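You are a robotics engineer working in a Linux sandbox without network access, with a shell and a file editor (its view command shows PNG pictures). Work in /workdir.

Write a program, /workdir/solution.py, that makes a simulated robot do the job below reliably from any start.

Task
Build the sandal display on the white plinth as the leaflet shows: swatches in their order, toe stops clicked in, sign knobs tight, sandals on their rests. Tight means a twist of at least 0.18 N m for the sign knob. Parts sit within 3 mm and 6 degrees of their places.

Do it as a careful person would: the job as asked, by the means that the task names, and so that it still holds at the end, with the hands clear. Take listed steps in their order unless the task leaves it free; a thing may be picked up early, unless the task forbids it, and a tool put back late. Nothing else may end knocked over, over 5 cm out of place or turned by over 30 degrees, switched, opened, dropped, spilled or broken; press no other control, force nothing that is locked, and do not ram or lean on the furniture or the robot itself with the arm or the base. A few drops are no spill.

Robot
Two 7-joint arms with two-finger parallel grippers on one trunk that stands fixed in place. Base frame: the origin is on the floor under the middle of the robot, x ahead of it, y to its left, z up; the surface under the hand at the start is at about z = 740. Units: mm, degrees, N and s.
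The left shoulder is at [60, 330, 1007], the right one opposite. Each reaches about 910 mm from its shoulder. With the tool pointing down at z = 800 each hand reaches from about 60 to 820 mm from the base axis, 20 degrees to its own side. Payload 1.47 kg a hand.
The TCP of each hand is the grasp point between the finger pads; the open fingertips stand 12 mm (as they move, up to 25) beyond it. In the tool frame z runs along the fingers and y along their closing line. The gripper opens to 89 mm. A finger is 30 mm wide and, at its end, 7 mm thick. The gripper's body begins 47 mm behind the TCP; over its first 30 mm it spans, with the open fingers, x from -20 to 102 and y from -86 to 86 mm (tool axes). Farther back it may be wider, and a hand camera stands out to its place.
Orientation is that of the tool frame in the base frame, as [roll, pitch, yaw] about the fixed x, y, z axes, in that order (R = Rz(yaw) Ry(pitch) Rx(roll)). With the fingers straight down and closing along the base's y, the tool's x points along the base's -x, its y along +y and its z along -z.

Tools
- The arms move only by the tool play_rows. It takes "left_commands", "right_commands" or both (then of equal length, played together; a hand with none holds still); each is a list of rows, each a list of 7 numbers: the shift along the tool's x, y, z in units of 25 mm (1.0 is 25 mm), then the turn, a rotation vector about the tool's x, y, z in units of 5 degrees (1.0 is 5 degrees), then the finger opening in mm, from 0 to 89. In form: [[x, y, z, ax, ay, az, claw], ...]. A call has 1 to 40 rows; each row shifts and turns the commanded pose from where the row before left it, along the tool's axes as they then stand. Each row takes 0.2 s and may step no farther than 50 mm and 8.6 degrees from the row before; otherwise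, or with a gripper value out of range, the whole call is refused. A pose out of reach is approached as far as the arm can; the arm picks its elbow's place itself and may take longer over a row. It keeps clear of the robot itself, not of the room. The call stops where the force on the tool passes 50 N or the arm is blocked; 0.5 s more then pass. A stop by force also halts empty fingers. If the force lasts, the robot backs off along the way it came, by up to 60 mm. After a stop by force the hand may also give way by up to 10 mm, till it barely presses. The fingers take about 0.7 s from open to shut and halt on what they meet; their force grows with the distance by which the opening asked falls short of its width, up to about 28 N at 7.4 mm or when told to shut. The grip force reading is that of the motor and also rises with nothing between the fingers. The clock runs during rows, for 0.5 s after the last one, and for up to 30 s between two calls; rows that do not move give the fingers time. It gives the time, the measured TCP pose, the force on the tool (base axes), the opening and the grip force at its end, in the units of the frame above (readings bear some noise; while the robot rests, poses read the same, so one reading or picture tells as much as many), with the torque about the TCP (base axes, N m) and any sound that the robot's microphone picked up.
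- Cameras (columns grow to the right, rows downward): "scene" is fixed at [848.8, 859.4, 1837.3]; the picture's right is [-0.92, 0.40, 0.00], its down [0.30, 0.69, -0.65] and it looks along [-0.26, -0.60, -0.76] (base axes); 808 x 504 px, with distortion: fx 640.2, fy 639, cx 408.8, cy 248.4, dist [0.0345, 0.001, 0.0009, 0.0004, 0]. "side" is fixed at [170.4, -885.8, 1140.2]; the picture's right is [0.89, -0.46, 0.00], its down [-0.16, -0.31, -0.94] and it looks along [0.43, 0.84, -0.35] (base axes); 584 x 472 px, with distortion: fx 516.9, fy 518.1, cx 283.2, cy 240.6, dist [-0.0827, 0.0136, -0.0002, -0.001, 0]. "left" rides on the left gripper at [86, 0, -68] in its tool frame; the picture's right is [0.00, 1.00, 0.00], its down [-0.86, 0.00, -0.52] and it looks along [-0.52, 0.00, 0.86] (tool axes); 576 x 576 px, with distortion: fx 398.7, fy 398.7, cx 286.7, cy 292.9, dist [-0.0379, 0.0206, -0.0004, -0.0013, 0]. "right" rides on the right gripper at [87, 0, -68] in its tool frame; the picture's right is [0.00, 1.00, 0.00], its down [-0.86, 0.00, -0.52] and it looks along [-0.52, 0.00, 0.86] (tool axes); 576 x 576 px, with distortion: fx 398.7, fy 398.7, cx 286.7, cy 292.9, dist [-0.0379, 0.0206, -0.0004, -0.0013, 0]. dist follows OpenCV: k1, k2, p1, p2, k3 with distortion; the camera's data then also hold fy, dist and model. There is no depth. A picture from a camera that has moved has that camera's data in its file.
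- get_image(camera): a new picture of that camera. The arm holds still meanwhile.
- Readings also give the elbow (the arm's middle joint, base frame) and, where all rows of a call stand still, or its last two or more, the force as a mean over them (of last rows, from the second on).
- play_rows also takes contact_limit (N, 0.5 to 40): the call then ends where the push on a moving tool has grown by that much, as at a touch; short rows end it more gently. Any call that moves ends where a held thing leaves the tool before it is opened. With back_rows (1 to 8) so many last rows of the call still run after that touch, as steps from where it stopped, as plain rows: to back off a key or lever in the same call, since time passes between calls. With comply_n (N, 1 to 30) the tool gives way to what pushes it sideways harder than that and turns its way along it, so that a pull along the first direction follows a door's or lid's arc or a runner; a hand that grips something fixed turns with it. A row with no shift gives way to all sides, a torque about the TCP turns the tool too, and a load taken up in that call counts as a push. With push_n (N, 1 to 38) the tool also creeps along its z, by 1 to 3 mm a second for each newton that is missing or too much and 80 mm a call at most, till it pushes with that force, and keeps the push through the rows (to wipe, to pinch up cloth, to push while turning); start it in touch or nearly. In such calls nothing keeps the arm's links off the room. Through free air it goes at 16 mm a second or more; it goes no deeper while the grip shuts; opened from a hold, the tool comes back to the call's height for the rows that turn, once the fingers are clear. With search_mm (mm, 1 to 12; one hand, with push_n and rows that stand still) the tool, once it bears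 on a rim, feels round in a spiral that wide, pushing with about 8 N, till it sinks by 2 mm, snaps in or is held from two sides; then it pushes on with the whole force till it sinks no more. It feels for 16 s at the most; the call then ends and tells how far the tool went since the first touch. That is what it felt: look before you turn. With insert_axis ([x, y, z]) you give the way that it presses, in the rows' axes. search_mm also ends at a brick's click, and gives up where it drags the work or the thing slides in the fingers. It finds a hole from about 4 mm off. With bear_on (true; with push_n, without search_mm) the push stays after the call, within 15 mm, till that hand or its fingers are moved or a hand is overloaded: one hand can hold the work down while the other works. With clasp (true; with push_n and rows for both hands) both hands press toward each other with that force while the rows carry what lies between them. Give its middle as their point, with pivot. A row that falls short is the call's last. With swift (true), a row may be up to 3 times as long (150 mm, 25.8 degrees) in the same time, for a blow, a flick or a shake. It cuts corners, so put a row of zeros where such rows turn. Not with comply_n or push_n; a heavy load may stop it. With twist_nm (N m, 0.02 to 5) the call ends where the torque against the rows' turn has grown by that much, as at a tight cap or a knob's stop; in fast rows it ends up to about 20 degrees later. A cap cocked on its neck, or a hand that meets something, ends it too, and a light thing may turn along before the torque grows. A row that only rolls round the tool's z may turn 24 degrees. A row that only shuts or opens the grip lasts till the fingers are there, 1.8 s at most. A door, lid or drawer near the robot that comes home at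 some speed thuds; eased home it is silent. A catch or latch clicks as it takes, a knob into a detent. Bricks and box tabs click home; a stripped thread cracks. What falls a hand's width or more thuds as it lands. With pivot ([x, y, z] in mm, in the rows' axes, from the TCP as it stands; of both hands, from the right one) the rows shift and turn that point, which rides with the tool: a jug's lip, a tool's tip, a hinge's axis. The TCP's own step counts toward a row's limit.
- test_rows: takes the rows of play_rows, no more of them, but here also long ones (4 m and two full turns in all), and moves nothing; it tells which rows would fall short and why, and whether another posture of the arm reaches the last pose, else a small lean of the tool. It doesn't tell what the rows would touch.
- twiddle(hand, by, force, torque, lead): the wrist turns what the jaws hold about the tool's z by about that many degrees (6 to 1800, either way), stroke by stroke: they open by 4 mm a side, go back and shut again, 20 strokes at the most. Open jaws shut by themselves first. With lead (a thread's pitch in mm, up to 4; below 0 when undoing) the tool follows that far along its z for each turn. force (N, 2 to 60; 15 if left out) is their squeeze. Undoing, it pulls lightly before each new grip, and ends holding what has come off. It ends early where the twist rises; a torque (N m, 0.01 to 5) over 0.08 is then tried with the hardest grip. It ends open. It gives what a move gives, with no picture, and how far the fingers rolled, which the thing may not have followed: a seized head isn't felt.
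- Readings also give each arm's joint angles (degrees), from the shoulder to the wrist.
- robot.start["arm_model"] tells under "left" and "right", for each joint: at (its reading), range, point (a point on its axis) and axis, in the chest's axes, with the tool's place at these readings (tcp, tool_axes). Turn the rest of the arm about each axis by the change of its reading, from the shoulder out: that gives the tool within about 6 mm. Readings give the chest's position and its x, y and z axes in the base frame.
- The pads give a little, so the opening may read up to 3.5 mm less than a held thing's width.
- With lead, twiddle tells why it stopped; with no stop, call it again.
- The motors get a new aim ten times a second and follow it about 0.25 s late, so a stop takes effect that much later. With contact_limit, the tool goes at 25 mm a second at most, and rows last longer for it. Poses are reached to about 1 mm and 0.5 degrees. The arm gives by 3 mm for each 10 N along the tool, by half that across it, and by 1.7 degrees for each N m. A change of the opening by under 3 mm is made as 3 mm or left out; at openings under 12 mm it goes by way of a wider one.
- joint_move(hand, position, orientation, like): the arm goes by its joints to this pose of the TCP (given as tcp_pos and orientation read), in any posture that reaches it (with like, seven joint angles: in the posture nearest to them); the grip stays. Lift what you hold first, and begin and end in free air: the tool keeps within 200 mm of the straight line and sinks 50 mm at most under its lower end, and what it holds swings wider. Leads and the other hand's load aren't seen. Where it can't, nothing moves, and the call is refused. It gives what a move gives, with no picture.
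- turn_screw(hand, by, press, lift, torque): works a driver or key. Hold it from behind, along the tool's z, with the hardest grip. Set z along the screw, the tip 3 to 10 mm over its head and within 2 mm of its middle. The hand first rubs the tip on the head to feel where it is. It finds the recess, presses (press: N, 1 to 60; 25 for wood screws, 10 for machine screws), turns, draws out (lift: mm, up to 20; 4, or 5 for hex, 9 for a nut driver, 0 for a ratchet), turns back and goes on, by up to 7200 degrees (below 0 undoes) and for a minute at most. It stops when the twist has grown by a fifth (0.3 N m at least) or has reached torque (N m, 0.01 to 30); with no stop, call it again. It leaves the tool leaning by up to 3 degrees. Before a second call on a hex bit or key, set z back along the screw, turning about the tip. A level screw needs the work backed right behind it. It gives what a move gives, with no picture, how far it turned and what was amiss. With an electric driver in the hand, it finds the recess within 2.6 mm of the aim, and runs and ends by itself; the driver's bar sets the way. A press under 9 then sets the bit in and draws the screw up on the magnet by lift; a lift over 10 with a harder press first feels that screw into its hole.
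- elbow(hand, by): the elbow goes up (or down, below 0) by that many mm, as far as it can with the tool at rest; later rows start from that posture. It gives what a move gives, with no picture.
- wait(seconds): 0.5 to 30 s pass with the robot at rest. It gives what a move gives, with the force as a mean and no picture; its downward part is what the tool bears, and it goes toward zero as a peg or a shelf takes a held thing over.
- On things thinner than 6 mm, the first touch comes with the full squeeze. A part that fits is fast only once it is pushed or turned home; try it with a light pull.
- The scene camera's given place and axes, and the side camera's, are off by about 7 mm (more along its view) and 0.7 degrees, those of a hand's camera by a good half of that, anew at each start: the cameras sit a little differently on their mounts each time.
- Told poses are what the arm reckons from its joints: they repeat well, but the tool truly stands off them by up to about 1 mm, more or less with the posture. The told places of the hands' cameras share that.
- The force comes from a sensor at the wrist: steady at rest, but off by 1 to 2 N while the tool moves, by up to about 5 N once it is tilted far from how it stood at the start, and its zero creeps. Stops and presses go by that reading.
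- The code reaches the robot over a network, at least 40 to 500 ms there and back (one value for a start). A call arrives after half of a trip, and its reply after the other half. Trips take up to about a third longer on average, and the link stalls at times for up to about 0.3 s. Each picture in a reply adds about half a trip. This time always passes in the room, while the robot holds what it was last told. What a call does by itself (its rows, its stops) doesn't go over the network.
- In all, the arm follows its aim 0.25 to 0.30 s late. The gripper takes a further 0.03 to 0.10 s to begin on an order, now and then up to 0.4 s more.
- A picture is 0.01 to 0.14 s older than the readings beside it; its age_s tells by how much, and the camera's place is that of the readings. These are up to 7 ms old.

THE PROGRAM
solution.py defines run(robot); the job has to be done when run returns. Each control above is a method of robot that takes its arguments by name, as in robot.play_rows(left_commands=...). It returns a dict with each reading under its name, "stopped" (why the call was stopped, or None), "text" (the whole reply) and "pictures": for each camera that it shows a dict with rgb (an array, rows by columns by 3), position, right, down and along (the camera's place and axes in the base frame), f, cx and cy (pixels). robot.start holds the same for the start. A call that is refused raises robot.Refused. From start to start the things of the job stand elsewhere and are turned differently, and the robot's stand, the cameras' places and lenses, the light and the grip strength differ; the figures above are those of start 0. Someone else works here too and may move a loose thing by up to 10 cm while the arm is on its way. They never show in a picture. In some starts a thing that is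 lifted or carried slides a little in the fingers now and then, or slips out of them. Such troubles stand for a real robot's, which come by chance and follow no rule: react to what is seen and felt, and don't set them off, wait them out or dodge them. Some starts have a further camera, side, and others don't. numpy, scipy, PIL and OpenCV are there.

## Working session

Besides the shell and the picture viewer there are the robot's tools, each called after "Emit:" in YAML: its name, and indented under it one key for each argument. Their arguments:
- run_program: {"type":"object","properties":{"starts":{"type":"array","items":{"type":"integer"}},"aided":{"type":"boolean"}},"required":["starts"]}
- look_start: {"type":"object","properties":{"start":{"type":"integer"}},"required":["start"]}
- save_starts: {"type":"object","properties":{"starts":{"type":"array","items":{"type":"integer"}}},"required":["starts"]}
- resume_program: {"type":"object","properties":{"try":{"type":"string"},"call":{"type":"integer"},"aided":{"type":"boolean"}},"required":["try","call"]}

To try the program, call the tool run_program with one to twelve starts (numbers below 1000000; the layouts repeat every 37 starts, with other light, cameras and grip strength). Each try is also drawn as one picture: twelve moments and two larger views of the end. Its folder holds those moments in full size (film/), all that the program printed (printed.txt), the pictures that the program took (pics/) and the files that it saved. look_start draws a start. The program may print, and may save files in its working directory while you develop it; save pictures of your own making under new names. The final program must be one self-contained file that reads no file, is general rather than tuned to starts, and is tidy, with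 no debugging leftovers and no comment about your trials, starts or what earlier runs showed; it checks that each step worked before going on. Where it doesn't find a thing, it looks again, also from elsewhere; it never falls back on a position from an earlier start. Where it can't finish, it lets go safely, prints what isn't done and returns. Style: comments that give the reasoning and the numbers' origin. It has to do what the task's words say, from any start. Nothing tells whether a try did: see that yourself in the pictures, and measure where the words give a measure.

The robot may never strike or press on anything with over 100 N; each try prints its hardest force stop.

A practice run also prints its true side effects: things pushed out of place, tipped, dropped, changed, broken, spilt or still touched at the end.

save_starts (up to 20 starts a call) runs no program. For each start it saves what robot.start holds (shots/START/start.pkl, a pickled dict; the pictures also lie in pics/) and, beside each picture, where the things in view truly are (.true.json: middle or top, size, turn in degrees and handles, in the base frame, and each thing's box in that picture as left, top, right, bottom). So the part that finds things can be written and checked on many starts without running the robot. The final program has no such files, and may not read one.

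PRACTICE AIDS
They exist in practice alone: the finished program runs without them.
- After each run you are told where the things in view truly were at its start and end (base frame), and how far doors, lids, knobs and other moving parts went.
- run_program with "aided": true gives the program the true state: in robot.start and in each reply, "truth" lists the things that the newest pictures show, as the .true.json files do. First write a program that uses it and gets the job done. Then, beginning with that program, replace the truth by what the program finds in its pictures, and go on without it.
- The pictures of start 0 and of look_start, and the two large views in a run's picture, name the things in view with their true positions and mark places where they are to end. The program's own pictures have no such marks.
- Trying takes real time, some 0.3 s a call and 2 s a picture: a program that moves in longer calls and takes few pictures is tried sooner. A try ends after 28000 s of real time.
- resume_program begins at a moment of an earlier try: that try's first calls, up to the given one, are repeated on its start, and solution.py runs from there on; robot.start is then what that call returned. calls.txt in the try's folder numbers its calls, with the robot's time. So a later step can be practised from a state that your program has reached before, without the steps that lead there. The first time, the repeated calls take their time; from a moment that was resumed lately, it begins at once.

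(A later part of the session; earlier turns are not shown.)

View /workdir/v/s0_scene.png

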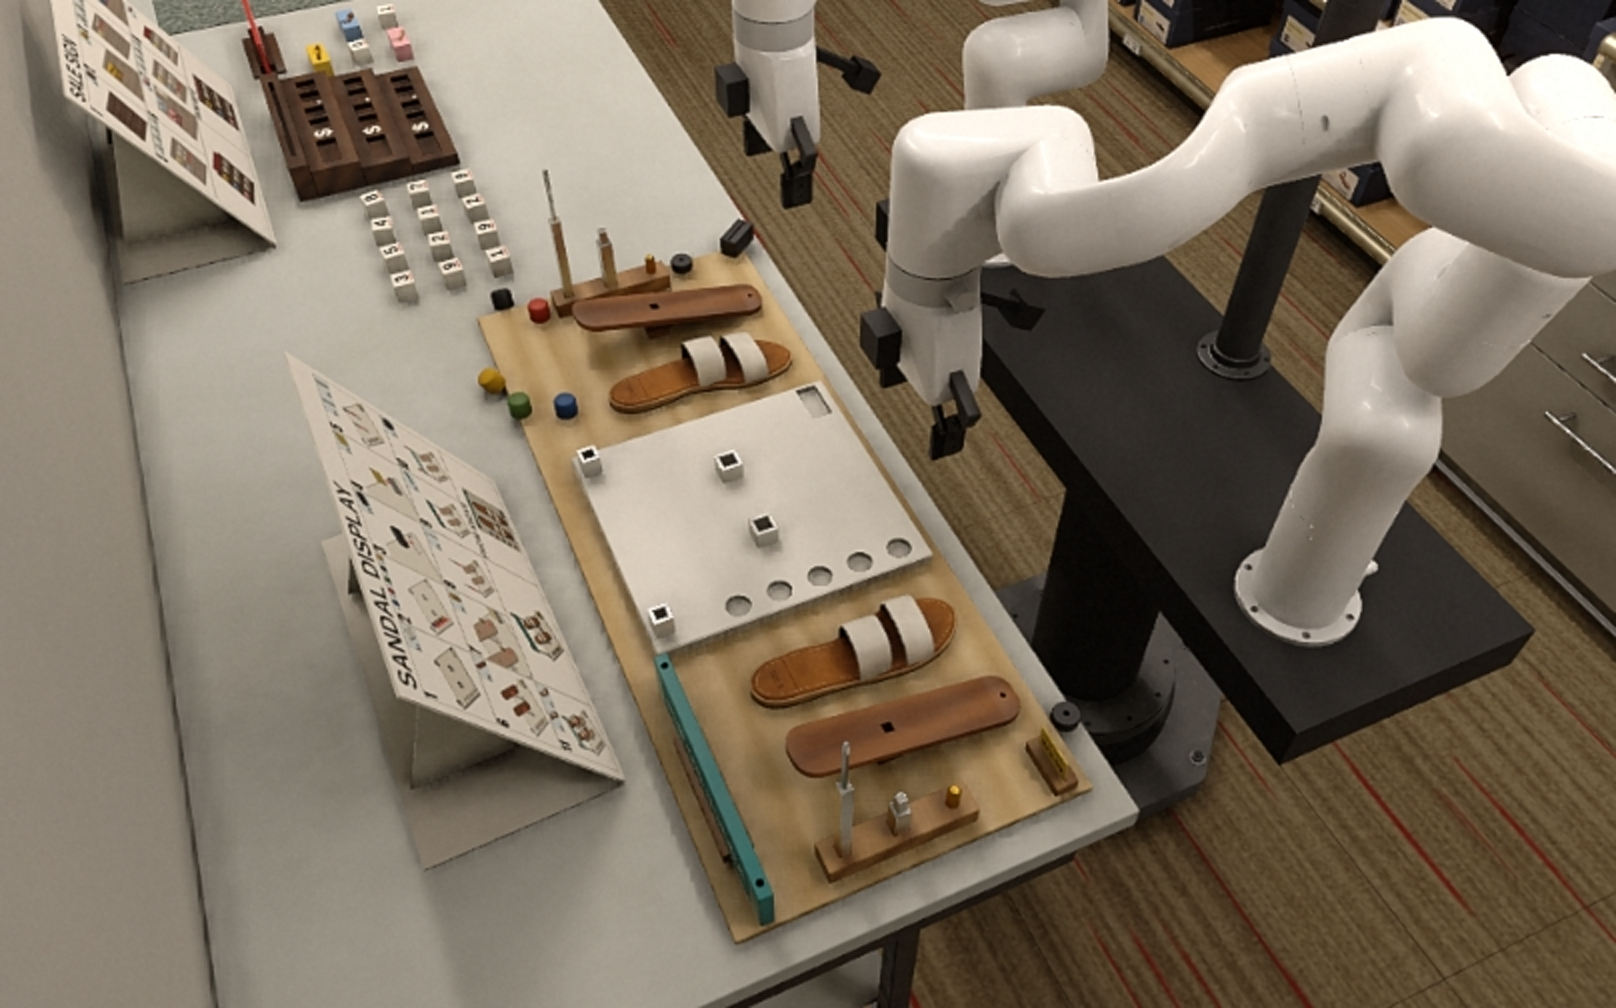

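View /workdir/v/s0_side.png

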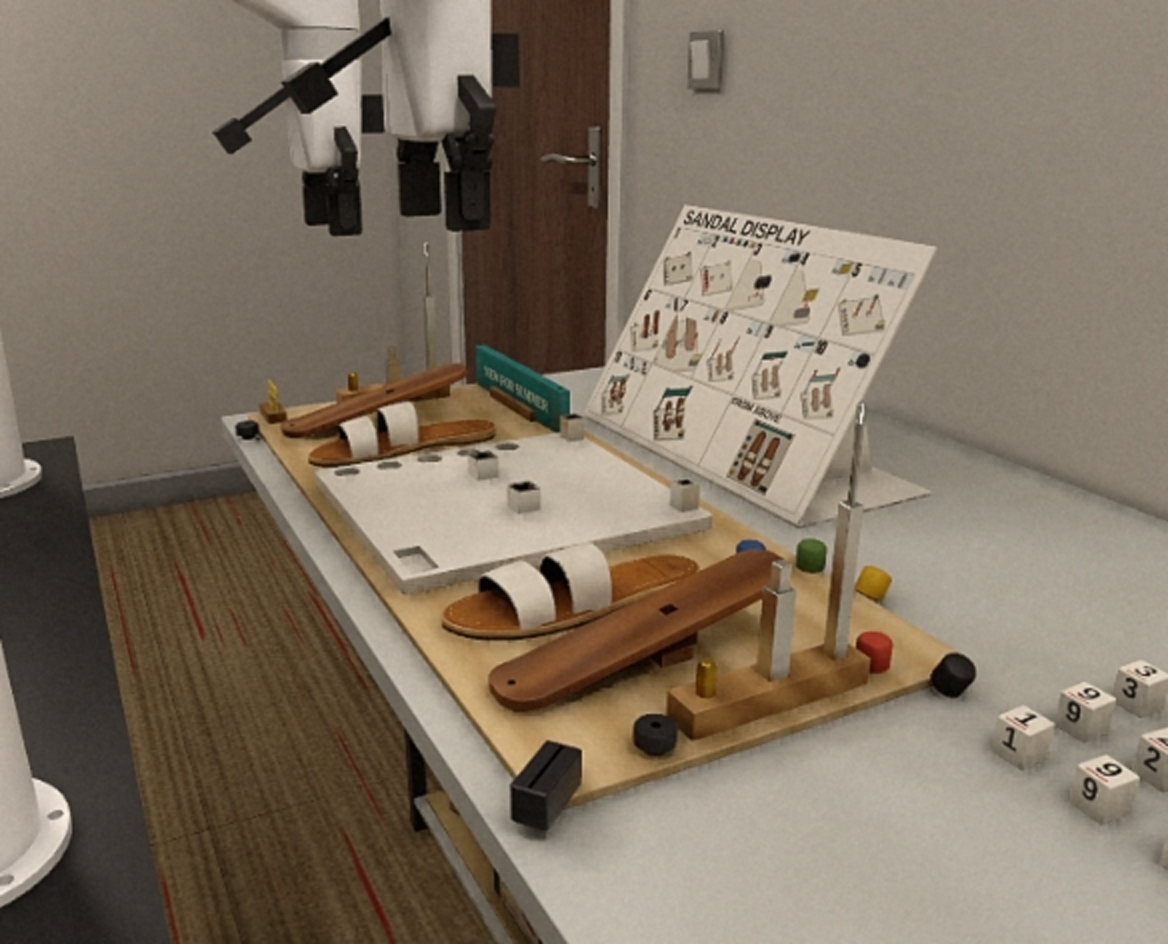

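```bash
mkdir -p /workdir/dev && cd /workdir/dev && cat > geo.py <<'E'
import numpy as np, cv2, json, pickle, glob
from scipy.spatial.transform import Rotation as Rot
def camR(c): return np.array([c['right'],c['down'],c['along']],float)
def K(c): return np.array([[c['f'],0,c['cx']],[0,c.get('fy',c['f']),c['cy']],[0,0,1.]])
def proj(c,P):
    P=np.atleast_2d(np.asarray(P,float)); q=(P-np.array(c['position']))@camR(c).T
    x=q[:,0]/q[:,2]; y=q[:,1]/q[:,2]; k1,k2,p1,p2,k3=c.get('dist',[0]*5); r=x*x+y*y
    s=1+k1*r+k2*r*r+k3*r**3
    xd=x*s+2*p1*x*y+p2*(r+2*x*x); yd=y*s+p1*(r+2*y*y)+2*p2*x*y
    return np.c_[xd*c['f']+c['cx'],yd*c.get('fy',c['f'])+c['cy']]
def ray(c,uv):
    uv=np.atleast_2d(np.asarray(uv,float))
    n=cv2.undistortPoints(uv[:,None],K(c),np.array(c.get('dist',[0]*5),float))[:,0]
    d=np.c_[n,np.ones(len(n))]@camR(c); return d/np.linalg.norm(d,axis=1,keepdims=True)
def onz(c,uv,z):
    d=ray(c,uv); p=np.array(c['position']); return p+d*((z-p[2])/d[:,2])[:,None]
def tri(obs):
    A=np.zeros((3,3)); b=np.zeros(3)
    for c,uv in obs:
        d=ray(c,uv)[0]; M=np.eye(3)-np.outer(d,d); A+=M; b+=M@np.array(c['position'])
    return np.linalg.solve(A,b)
def load(png):
    c=json.load(open(png[:-4]+'.json')); c['rgb']=cv2.imread(png)[...,::-1].copy(); return c
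def start(s): return pickle.load(open(f'/workdir/shots/{s}/start.pkl','rb'))
def ortho(c,x0,x1,y0,y1,z,res=1.0):
    "top view, +x up, +y left"
    xs=np.arange(x1,x0,-res); ys=np.arange(y1,y0,-res)
    X,Y=np.meshgrid(xs,ys,indexing='ij'); uv=proj(c,np.c_[X.ravel(),Y.ravel(),np.full(X.size,z)]).astype(np.float32)
    return cv2.remap(c['rgb'],uv[:,0].reshape(X.shape),uv[:,1].reshape(X.shape),cv2.INTER_CUBIC)
def save(name,rgb): cv2.imwrite('/workdir/v/'+name,np.ascontiguousarray(rgb[...,::-1]))
E
python3 - <<'E'
from geo import *
d=start(0)['pictures']; sc,sd=d['scene'],d['side']
for n,a,b in [('TL',(397,695),(686,206)),('TR',(287,352),(936,247)),('BL',(624,780),(588,412)),('BR',(500,485),(802,522)),
 ('sockL',(660,612),(571,418)),('sockR',(588,453),(683,484)),('pL',(764,522),(483,456)),('pR',(728,458),(523,489)),('corner',(822,382),(400,580))]:
    print(n,tri([(sc,np.array(a)/2),(sd,np.array(b)/2)]).round())
E
```

```text
TL [ 929.  260. 1015.]
TR [ 945. -158. 1013.]
BL [781. 252. 760.]
BR [ 795. -162.  755.]
sockL [691. 115. 802.]
sockR [ 691. -120.  801.]
pL [552.  45. 799.]
pR [552. -56. 797.]
corner [ 399. -147.  774.]
```

```bash
cd /workdir/dev && cat > mini.py <<'E'
import numpy as np, time
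from scipy.spatial.transform import Rotation as Rot
DOWN=np.diag([-1.,1,-1])
def ori(yaw=0,pitch=0,roll=0):
    return Rot.from_euler('z',yaw,degrees=True).as_matrix()@Rot.from_euler('y',-pitch,degrees=True).as_matrix()@Rot.from_euler('x',roll,degrees=True).as_matrix()@DOWN
class Bot:
    def __init__(s,robot):
        s.r=robot; s.last=robot.start; s.g={'left':89,'right':89}
    def pose(s,h):
        return np.array(s.last[h+'_tcp_pos'],float),Rot.from_euler('xyz',s.last[h+'_orientation'],degrees=True).as_matrix()
    def rows(s,h,p,R,g,step=40,rs=8):
        p0,R0=s.pose(h); p=np.array(p,float); R=R0 if R is None else R
        rv=Rot.from_matrix(R0.T@R).as_rotvec(); n=max(1,int(np.ceil(max(np.linalg.norm(p-p0)/step,np.degrees(np.linalg.norm(rv))/rs))))
        out=[]; Rc=R0; dR=Rot.from_rotvec(rv/n).as_matrix()
        for i in range(n):
            out.append(list(Rc.T@(p-p0)/n/25)+list(np.degrees(rv)/n/5)+[g]); Rc=Rc@dR
        return [[float(v) for v in r] for r in out]
    def move(s,h,p,R=None,g=None,step=40,**kw):
        if g is not None: s.g[h]=g
        rows=s.rows(h,p,R,s.g[h],step)
        for i in range(0,len(rows),40):
            s.last=s.r.play_rows(**{h+'_commands':rows[i:i+40]},**kw)
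            if s.last['stopped']: break
        q,_=s.pose(h)
        print(h,'to',np.round(p,1),'at',q,s.last[h+'_orientation'],'F',s.last[h+'_contact_force'],'w',s.last[h+'_gripper_width'],'t',s.last['t'],s.last['stopped'],list(s.last.get('pictures',{})))
        return s.last
    def pic(s,h):
        r=s.r.get_image(camera=h); return r['pictures'][h]
E
cat mini.py > ../solution.py; cat >> ../solution.py <<'E'
def run(robot):
    b=Bot(robot)
    r=b.move('right',[432,-330,1100],ori())
    print(r['text'])
    for p in ([795,150,1020],[795,50,1020],[795,-50,1020],[740,-50,930],[740,50,930],[740,150,930]):
        b.move('left',p,ori(0,30)); b.pic('left')
    print(robot.get_image(camera='scene')['text'])
    b.move('left',[600,150,1050],ori())
    for p in ([600,0,900],[520,-100,880],[720,0,900],[540,100,880]):
        b.move('left',p,ori()); b.pic('left')
    b.move('left',[500,300,1050],ori())
    for p,R in (([500,320,900],ori()),([450,400,880],ori()),([520,400,900],ori(0,20))):
        b.move('left',p,R); b.pic('left')
    for p,R in (([500,-330,900],ori()),([450,-420,880],ori())):
        b.move('right',p,R); b.pic('right')
E
```

```text
(no output)
```

Emit:
run_program:
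  starts: [0]
  aided: true

```text
start 0: the program ran to its end; ended at 39 s after 34 calls; force stops 0; side effects: none; picture: runs/003_start0/film.png
truly, at the start (base frame, mm): yellow leather swatch middle [748.0, -318.0, 756.0], turned -67.0 degrees; black leather swatch middle [697.0, -458.0, 756.0], turned -175.0 degrees; green leather swatch middle [729.0, -259.0, 761.0], turned 122.0 degrees; red leather swatch middle [661.0, -412.0, 761.0], turned -15.0 degrees; blue leather swatch middle [680.0, -236.0, 761.0], turned 175.0 degrees; ticket holder middle [380.0, -443.0, 762.0], turned -142.0 degrees; display ticket middle [403.0, 402.0, 773.0], turned -90.0 degrees; short post middle [565.0, 405.0, 787.0], turned 90.0 degrees; shoe rest middle [514.0, 320.0, 781.0], turned -180.0 degrees; sign pole middle [620.0, 405.0, 853.0], turned 90.0 degrees; chalk two-strap sandal middle [515.0, 216.0, 774.0], turned -180.0 degrees; long post middle [565.0, -415.0, 802.0], turned 90.0 degrees; shoe rest middle [514.0, -330.0, 781.0], turned -180.0 degrees; sign pole middle [620.0, -415.0, 853.0], turned 90.0 degrees; chalk two-strap sandal middle [515.0, -225.0, 774.0], turned -180.0 degrees; display sign middle [703.0, 300.0, 777.0], turned -90.0 degrees
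truly, at the end (base frame, mm): yellow leather swatch middle [748.0, -318.0, 756.0], turned -67.0 degrees; black leather swatch middle [697.0, -458.0, 756.0], turned -175.0 degrees; green leather swatch middle [729.0, -259.0, 761.0], turned 122.0 degrees; red leather swatch middle [661.0, -412.0, 761.0], turned -15.0 degrees; blue leather swatch middle [680.0, -236.0, 761.0], turned 175.0 degrees; ticket holder middle [380.0, -443.0, 762.0], turned -142.0 degrees; display ticket middle [403.0, 402.0, 773.0], turned -90.0 degrees; short post middle [565.0, 405.0, 787.0], turned 90.0 degrees; shoe rest middle [514.0, 320.0, 781.0], turned -180.0 degrees; sign pole middle [620.0, 405.0, 853.0], turned 90.0 degrees; chalk two-strap sandal middle [515.0, 216.0, 774.0], turned -180.0 degrees; long post middle [565.0, -415.0, 802.0], turned 90.0 degrees; shoe rest middle [514.0, -330.0, 781.0], turned -180.0 degrees; sign pole middle [620.0, -415.0, 853.0], turned 90.0 degrees; chalk two-strap sandal middle [515.0, -225.0, 774.0], turned -180.0 degrees; display sign middle [703.0, 300.0, 777.0], turned -90.0 degrees
inger_force: 0.0
left_joint angles: [39.6, -13.4, -13.8, 121.5, -3.3, 71.6, -152.7]
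left_elbow: [53.9, 351.1, 1303.9]
right_tcp_pos: [431.8, -330.8, 1099.6]
right_orientation: [179.9, 0.1, -179.9]
right_contact_force: [-0.1, 0.1, 0.0]
right_ft_torque: [0.01, -0.02, 0.01]
right_gripper_width: 88.8
right_finger_force: 0.1
right_joint angles: [72.6, -39.6, -49.4, 113.7, -28.9, 93.9, -151.6]
right_elbow: [50.0, -495.0, 1255.1]
right joints allow a turn about the tool's z of: [360.0, -60.0]
chest position: [0.1, -0.1, 1006.9]
chest axes: [[1.0, -0.0001, 0.0], [0.0001, 1.0, 0.0], [0.0, 0.0, 1.0]]
left to [ 795  150 1020] at [ 795.   151.  1020.8] [179.9, 29.9, 180.0] F [-0.3, -0.1, -0.3] w 88.8 t 5.2 None []
left to [ 795   50 1020] at [ 794.6   49.2 1019.9] [179.8, 29.9, 179.9] F [0.2, 0.0, -0.3] w 88.8 t 6.6 None []
left to [ 795  -50 1020] at [ 794.7   14.4 1018.8] [-179.9, 30.1, 179.9] F [-0.4, -0.1, -0.2] w 88.8 t 8.8 None []
left to [740 -50 930] at [740.4 -49.8 932. ] [-179.9, 30.1, -179.9] F [-0.2, 0.0, -0.6] w 88.8 t 11.4 None []
left to [740  50 930] at [738.7  48.3 928.7] [-179.9, 30.1, 180.0] F [-0.8, -0.4, -0.6] w 88.8 t 12.8 None []
left to [740 150 930] at [740.7 149.7 930.3] [179.7, 29.8, 180.0] F [-0.1, 0.0, -0.3] w 88.8 t 15.1 None []
taken
left to [ 600  150 1050] at [ 601.   151.8 1048.2] [-179.9, 0.2, 179.9] F [-0.1, 0.2, -0.1] w 88.8 t 18.0 None []
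left to [600   0 900] at [ 6.001e+02 -3.000e-01  9.004e+02] [179.9, 0.1, -180.0] F [0.0, 0.2, 0.0] w 88.8 t 19.9 None []
left to [ 520 -100  880] at [519.8 -99.9 882.8] [-179.9, 0.1, 180.0] F [0.1, 0.0, -0.6] w 88.8 t 22.3 None []
left to [720   0 900] at [677.8 -19.2 895.1] [180.0, -0.1, 179.9] F [-0.2, 0.1, 0.1] w 88.8 t 24.3 None []
left to [540 100 880] at [539.   97.7 879.1] [179.9, -0.1, 179.9] F [0.2, -0.1, 0.1] w 88.8 t 27.3 None []
left to [ 500  300 1050] at [ 498.8  300.3 1050.1] [-180.0, -0.1, -179.8] F [-0.1, -0.2, -0.4] w 88.8 t 29.6 None []
left to [500 320 900] at [499.9 319.6 900.5] [-179.9, -0.1, -179.8] F [0.0, 0.0, -0.2] w 88.8 t 31.2 None []
left to [450 400 880] at [450.8 399.7 880. ] [-179.8, 0.2, 179.8] F [-0.2, 0.1, -0.3] w 88.8 t 32.6 None []
left to [520 400 900] at [519.8 401.6 899.4] [179.7, 19.7, 179.9] F [0.2, 0.0, -0.4] w 88.8 t 34.9 None []
right to [ 500 -330  900] at [ 498.9 -331.   899.9] [-180.0, -0.1, 180.0] F [-0.3, 0.2, 0.4] w 88.8 t 36.9 None []
right to [ 450 -420  880] at [ 450.5 -418.8  880.5] [179.9, 0.0, 180.0] F [0.3, 0.2, 0.2] w 88.8 t 38.5 None []
```

```bash
cd /workdir/runs/003_start0; ls . pics film; cat calls.txt | cut -c1-200 | head -12; cat pics/$(ls pics | grep true | tail -1) | cut -c1-600
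```

```text
.:
calls.txt
film
film.png
pics
printed.txt
solution.py

film:
00_0s.png
01_5s.png
02_5s.png
03_11s.png
04_15s.png
05_22s.png
06_22s.png
07_27s.png
08_33s.png
09_38s.png
10_38s.png
11_39s.png

pics:
000_left.json
000_left.png
000_right.json
000_right.png
000_scene.json
000_scene.png
000_side.json
000_side.png
004_left.json
004_left.png
006_left.json
006_left.png
008_left.json
008_left.png
011_left.json
011_left.png
013_left.json
013_left.png
015_left.json
015_left.png
016_scene.json
016_scene.png
019_left.json
019_left.png
022_left.json
022_left.png
024_left.json
024_left.png
026_left.json
026_left.png
030_left.json
030_left.png
033_left.json
033_left.png
035_left.json
035_left.png
037_right.json
037_right.png
040_right.json
040_right.png
1 1.7 s play_rows
2 5.2 s play_rows
3 5.3 s get_image
4 6.6 s play_rows
5 6.7 s get_image
6 8.8 s play_rows
7 8.9 s get_image
8 11.4 s play_rows
9 11.5 s get_image
10 12.8 s play_rows
11 13.0 s get_image
12 15.1 s play_rowscat: pics/: Is a directory
```

View /workdir/runs/003_start0/film.png

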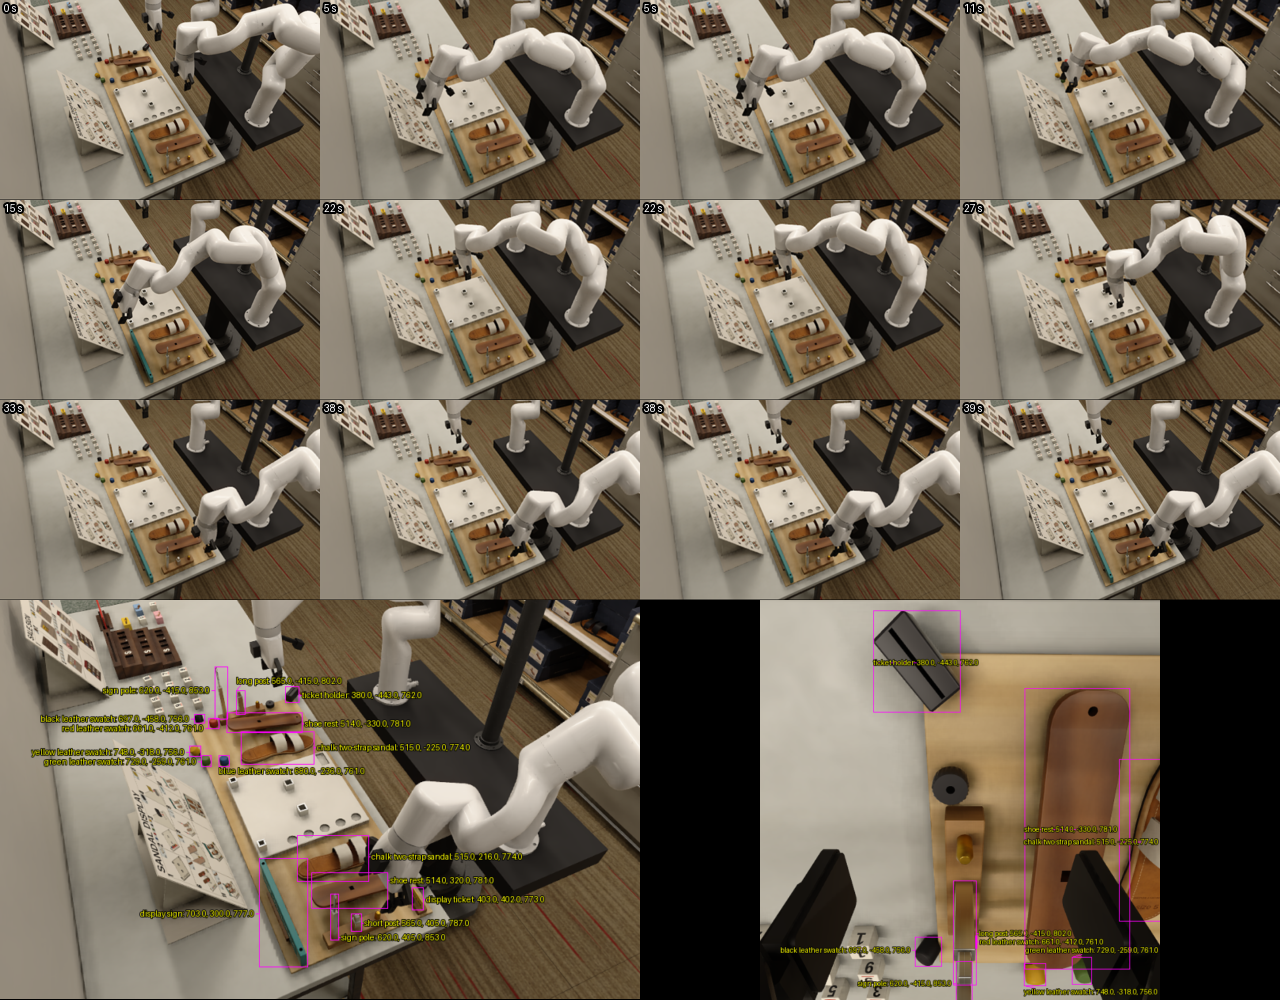

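```bash
cd /workdir/dev; python3 - <<'E'
from geo import *
R='/workdir/runs/003_start0/pics/'
def up(n): return cv2.resize(load(R+n+'_left.png')['rgb'][::-1,::-1],None,fx=1.5,fy=1.5,interpolation=cv2.INTER_CUBIC)
save('a.png',np.hstack([up('004'),up('008')]))
save('b.png',np.hstack([up('015'),up('011')]))
E
```

```text
(no output)
```

View /workdir/v/a.png

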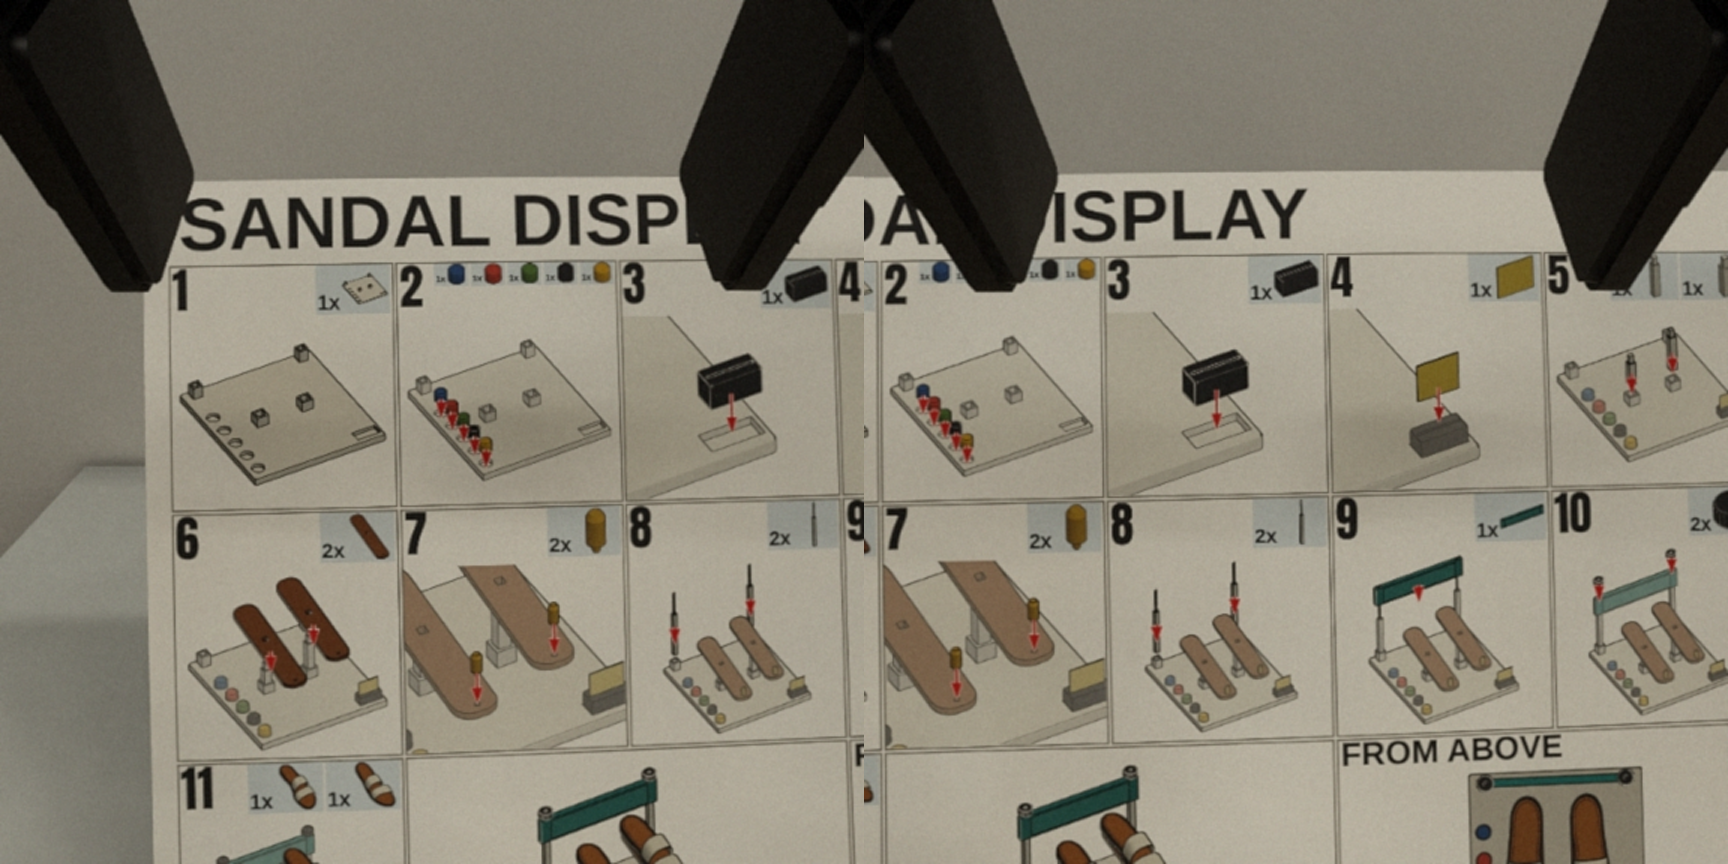

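View /workdir/v/b.png

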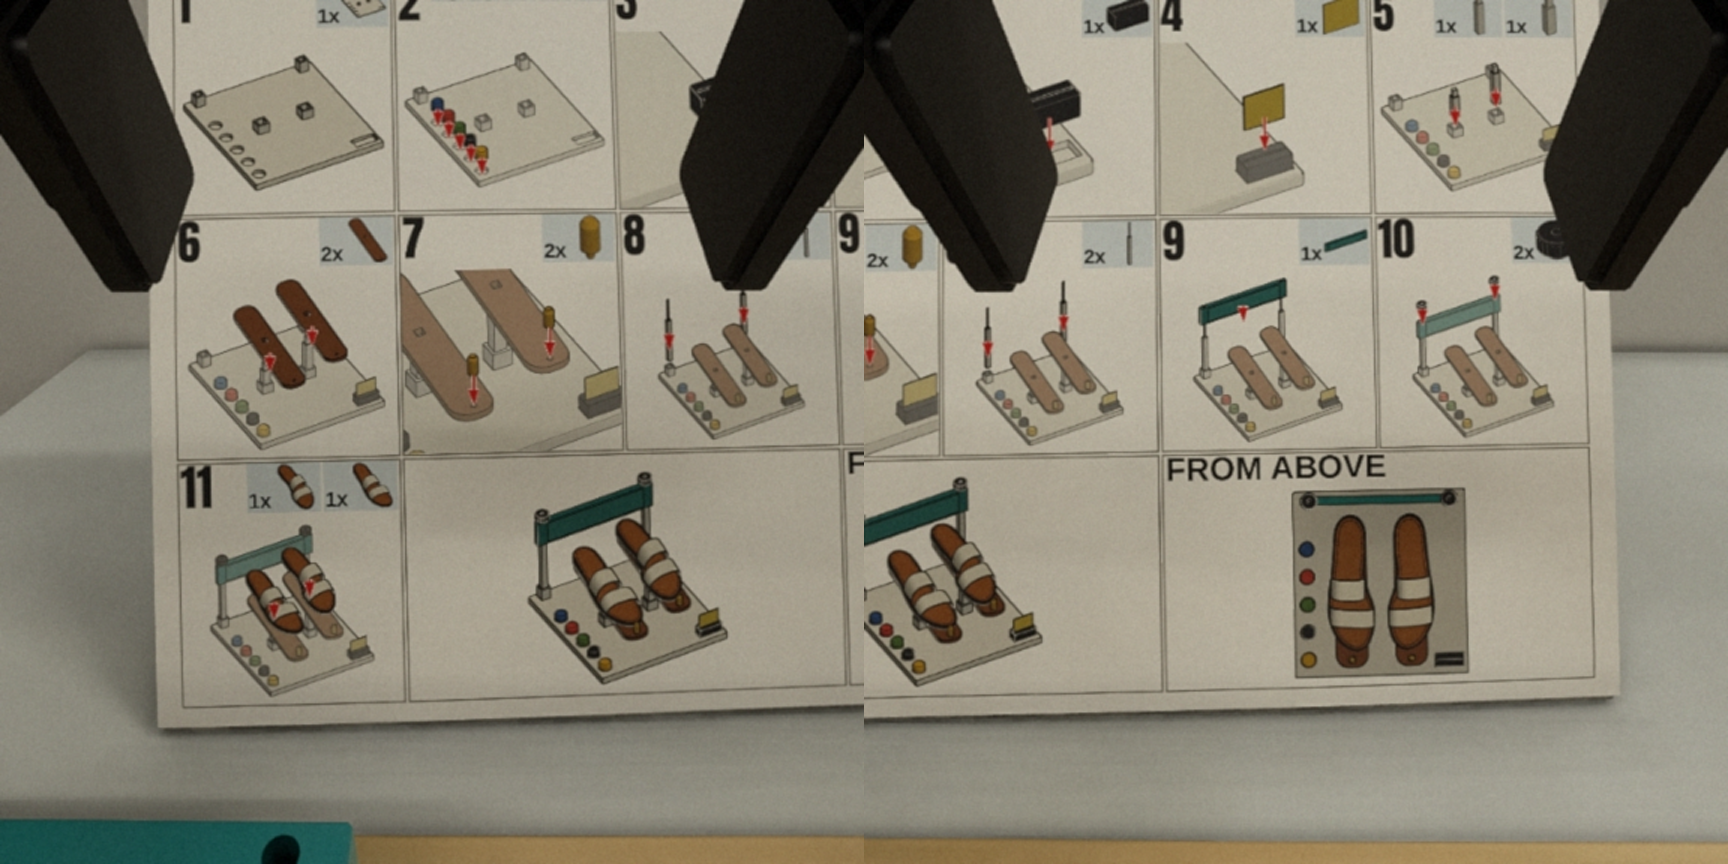

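```bash
cd /workdir/dev; python3 - <<'E'
from geo import *
R='/workdir/runs/003_start0/pics/'
def up(n,s=1.2): return cv2.resize(load(R+n+'.png')['rgb'][::-1,::-1],None,fx=s,fy=s,interpolation=cv2.INTER_CUBIC)
save('a.png',np.vstack([np.hstack([up('019_left'),up('022_left')]),np.hstack([up('024_left'),up('026_left')])]))
save('b.png',np.vstack([np.hstack([up('030_left'),up('033_left')]),np.hstack([up('035_left'),up('040_right')])]))
E
```

```text
(no output)
```

View /workdir/v/a.png

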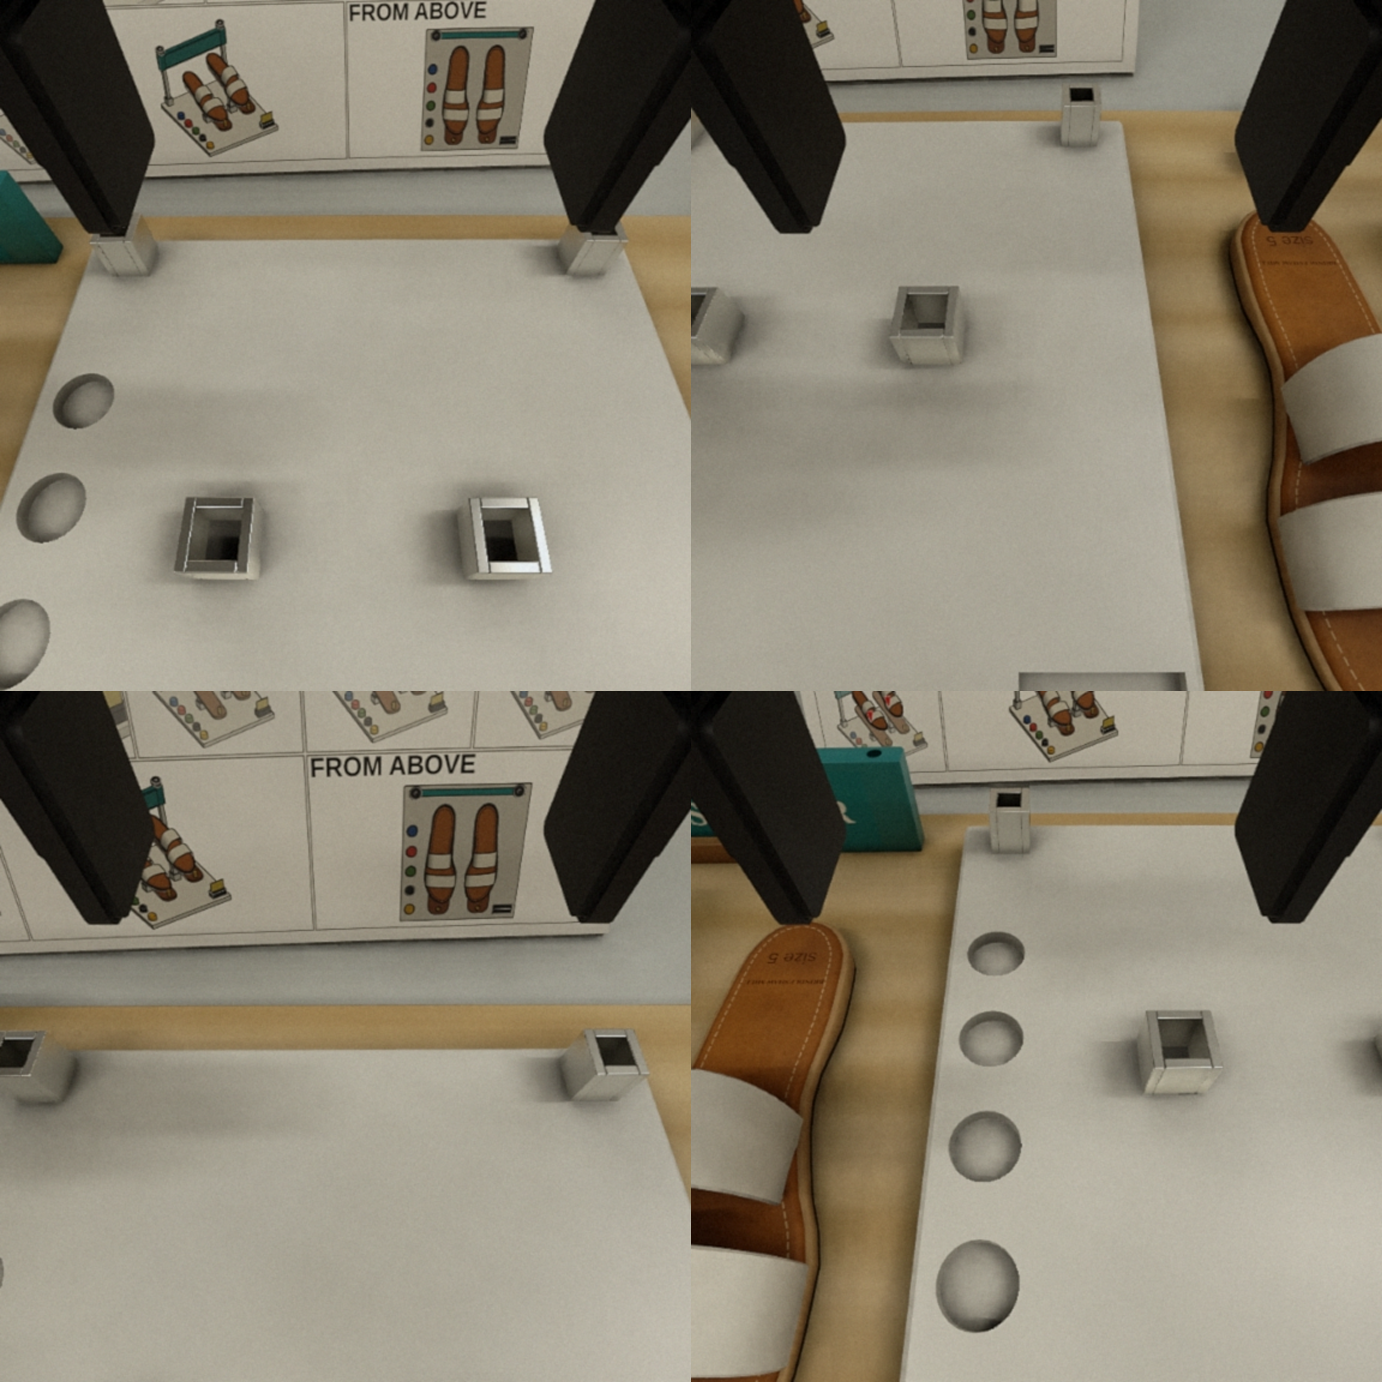

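View /workdir/v/b.png

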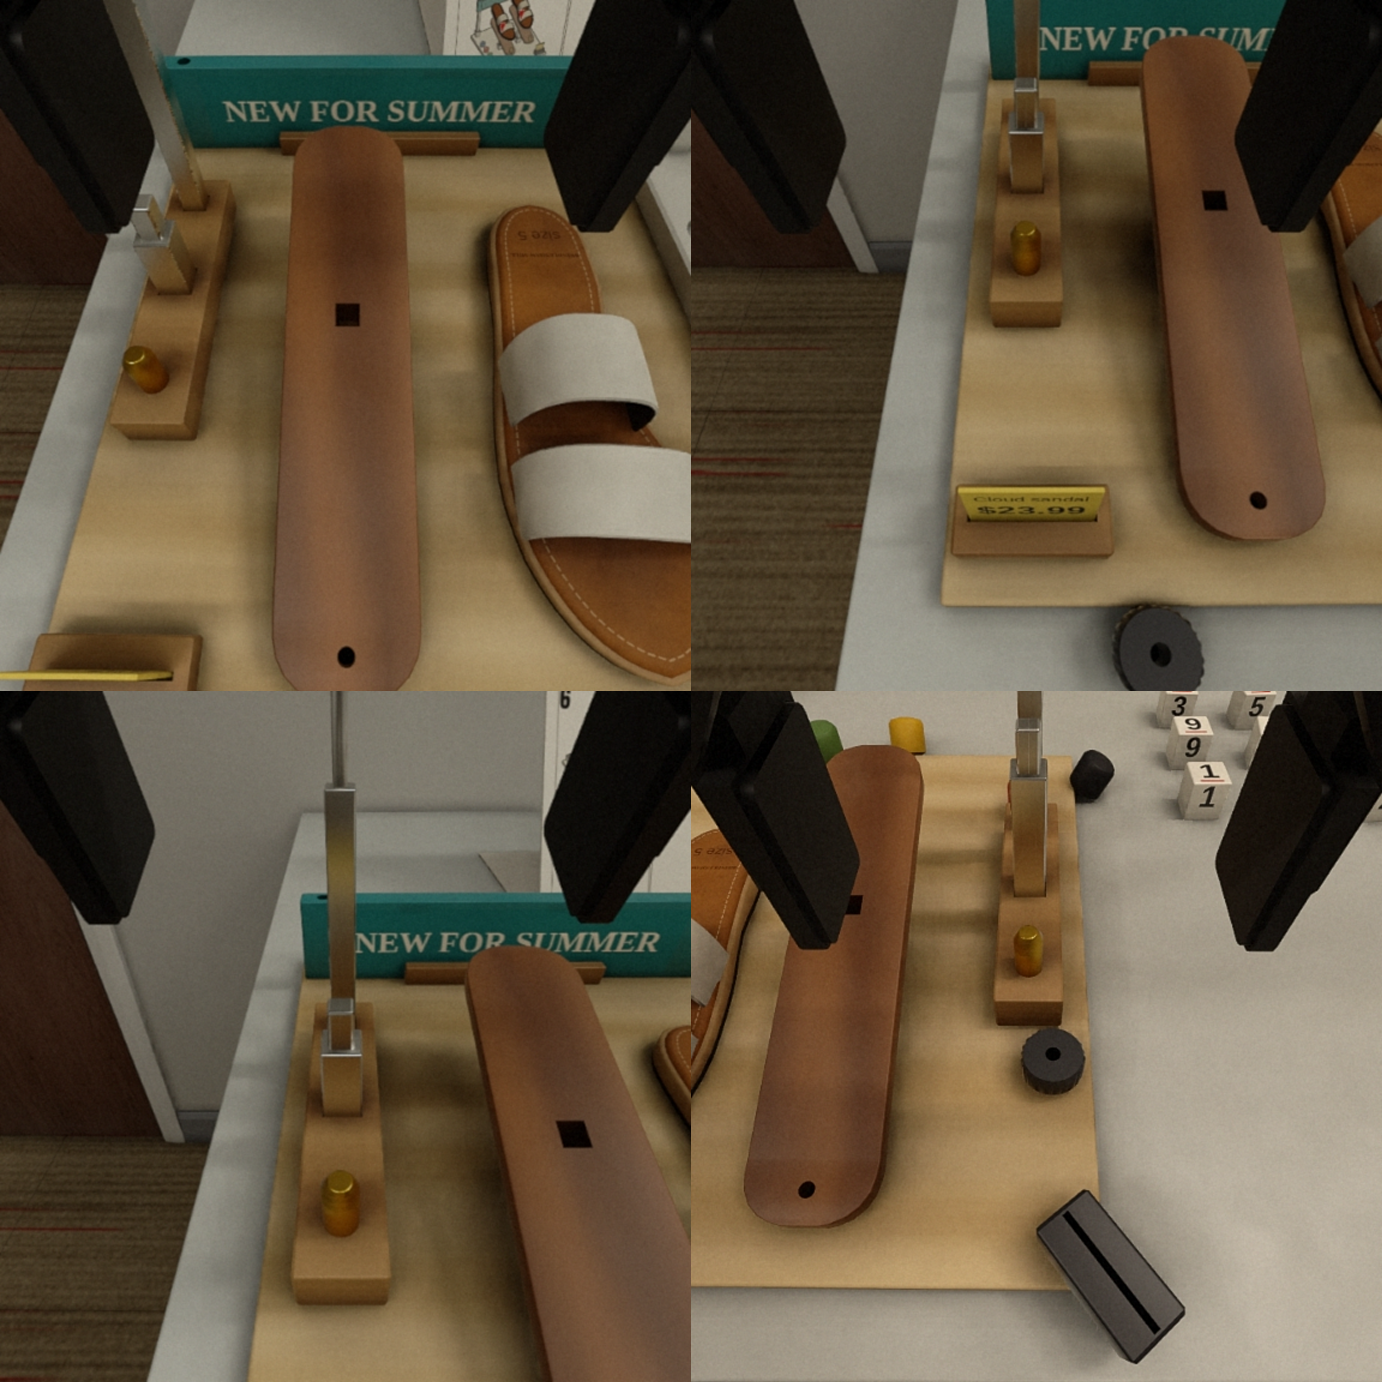

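```bash
cd /workdir/dev; cat >> geo.py <<'E'
def truth(s,cam='scene'): return json.load(open(f'/workdir/shots/{s}/pics/000_{cam}.true.json'))['things']
def off(s):
    p=[x for x in truth(s) if x['name']=='short post'][0]['centre']; return p[0]-565,p[1]-405
def sheet(ims,n):
    h=max(i.shape[0] for i in ims); w=max(i.shape[1] for i in ims)
    ims=[np.pad(i,((0,h-i.shape[0]),(0,w-i.shape[1]),(0,0))) for i in ims]
    while len(ims)%n: ims.append(np.zeros_like(ims[0]))
    return np.vstack([np.hstack(ims[i:i+n]) for i in range(0,len(ims),n)])
def label(im,t):
    im=np.ascontiguousarray(im); cv2.putText(im,str(t),(3,16),0,0.55,(255,0,255),2); return im
E
python3 - <<'E'
from geo import *
ims=[]
for s in range(37):
    ox,oy=off(s); c=start(s)['pictures']['scene']
    ims.append(label(ortho(c,300+ox,880+ox,-600+oy,580+oy,755,2.0),s))
save('a.png',sheet(ims[:18],3)); save('b.png',sheet(ims[18:],3))
E
```

```text
(no output)
```

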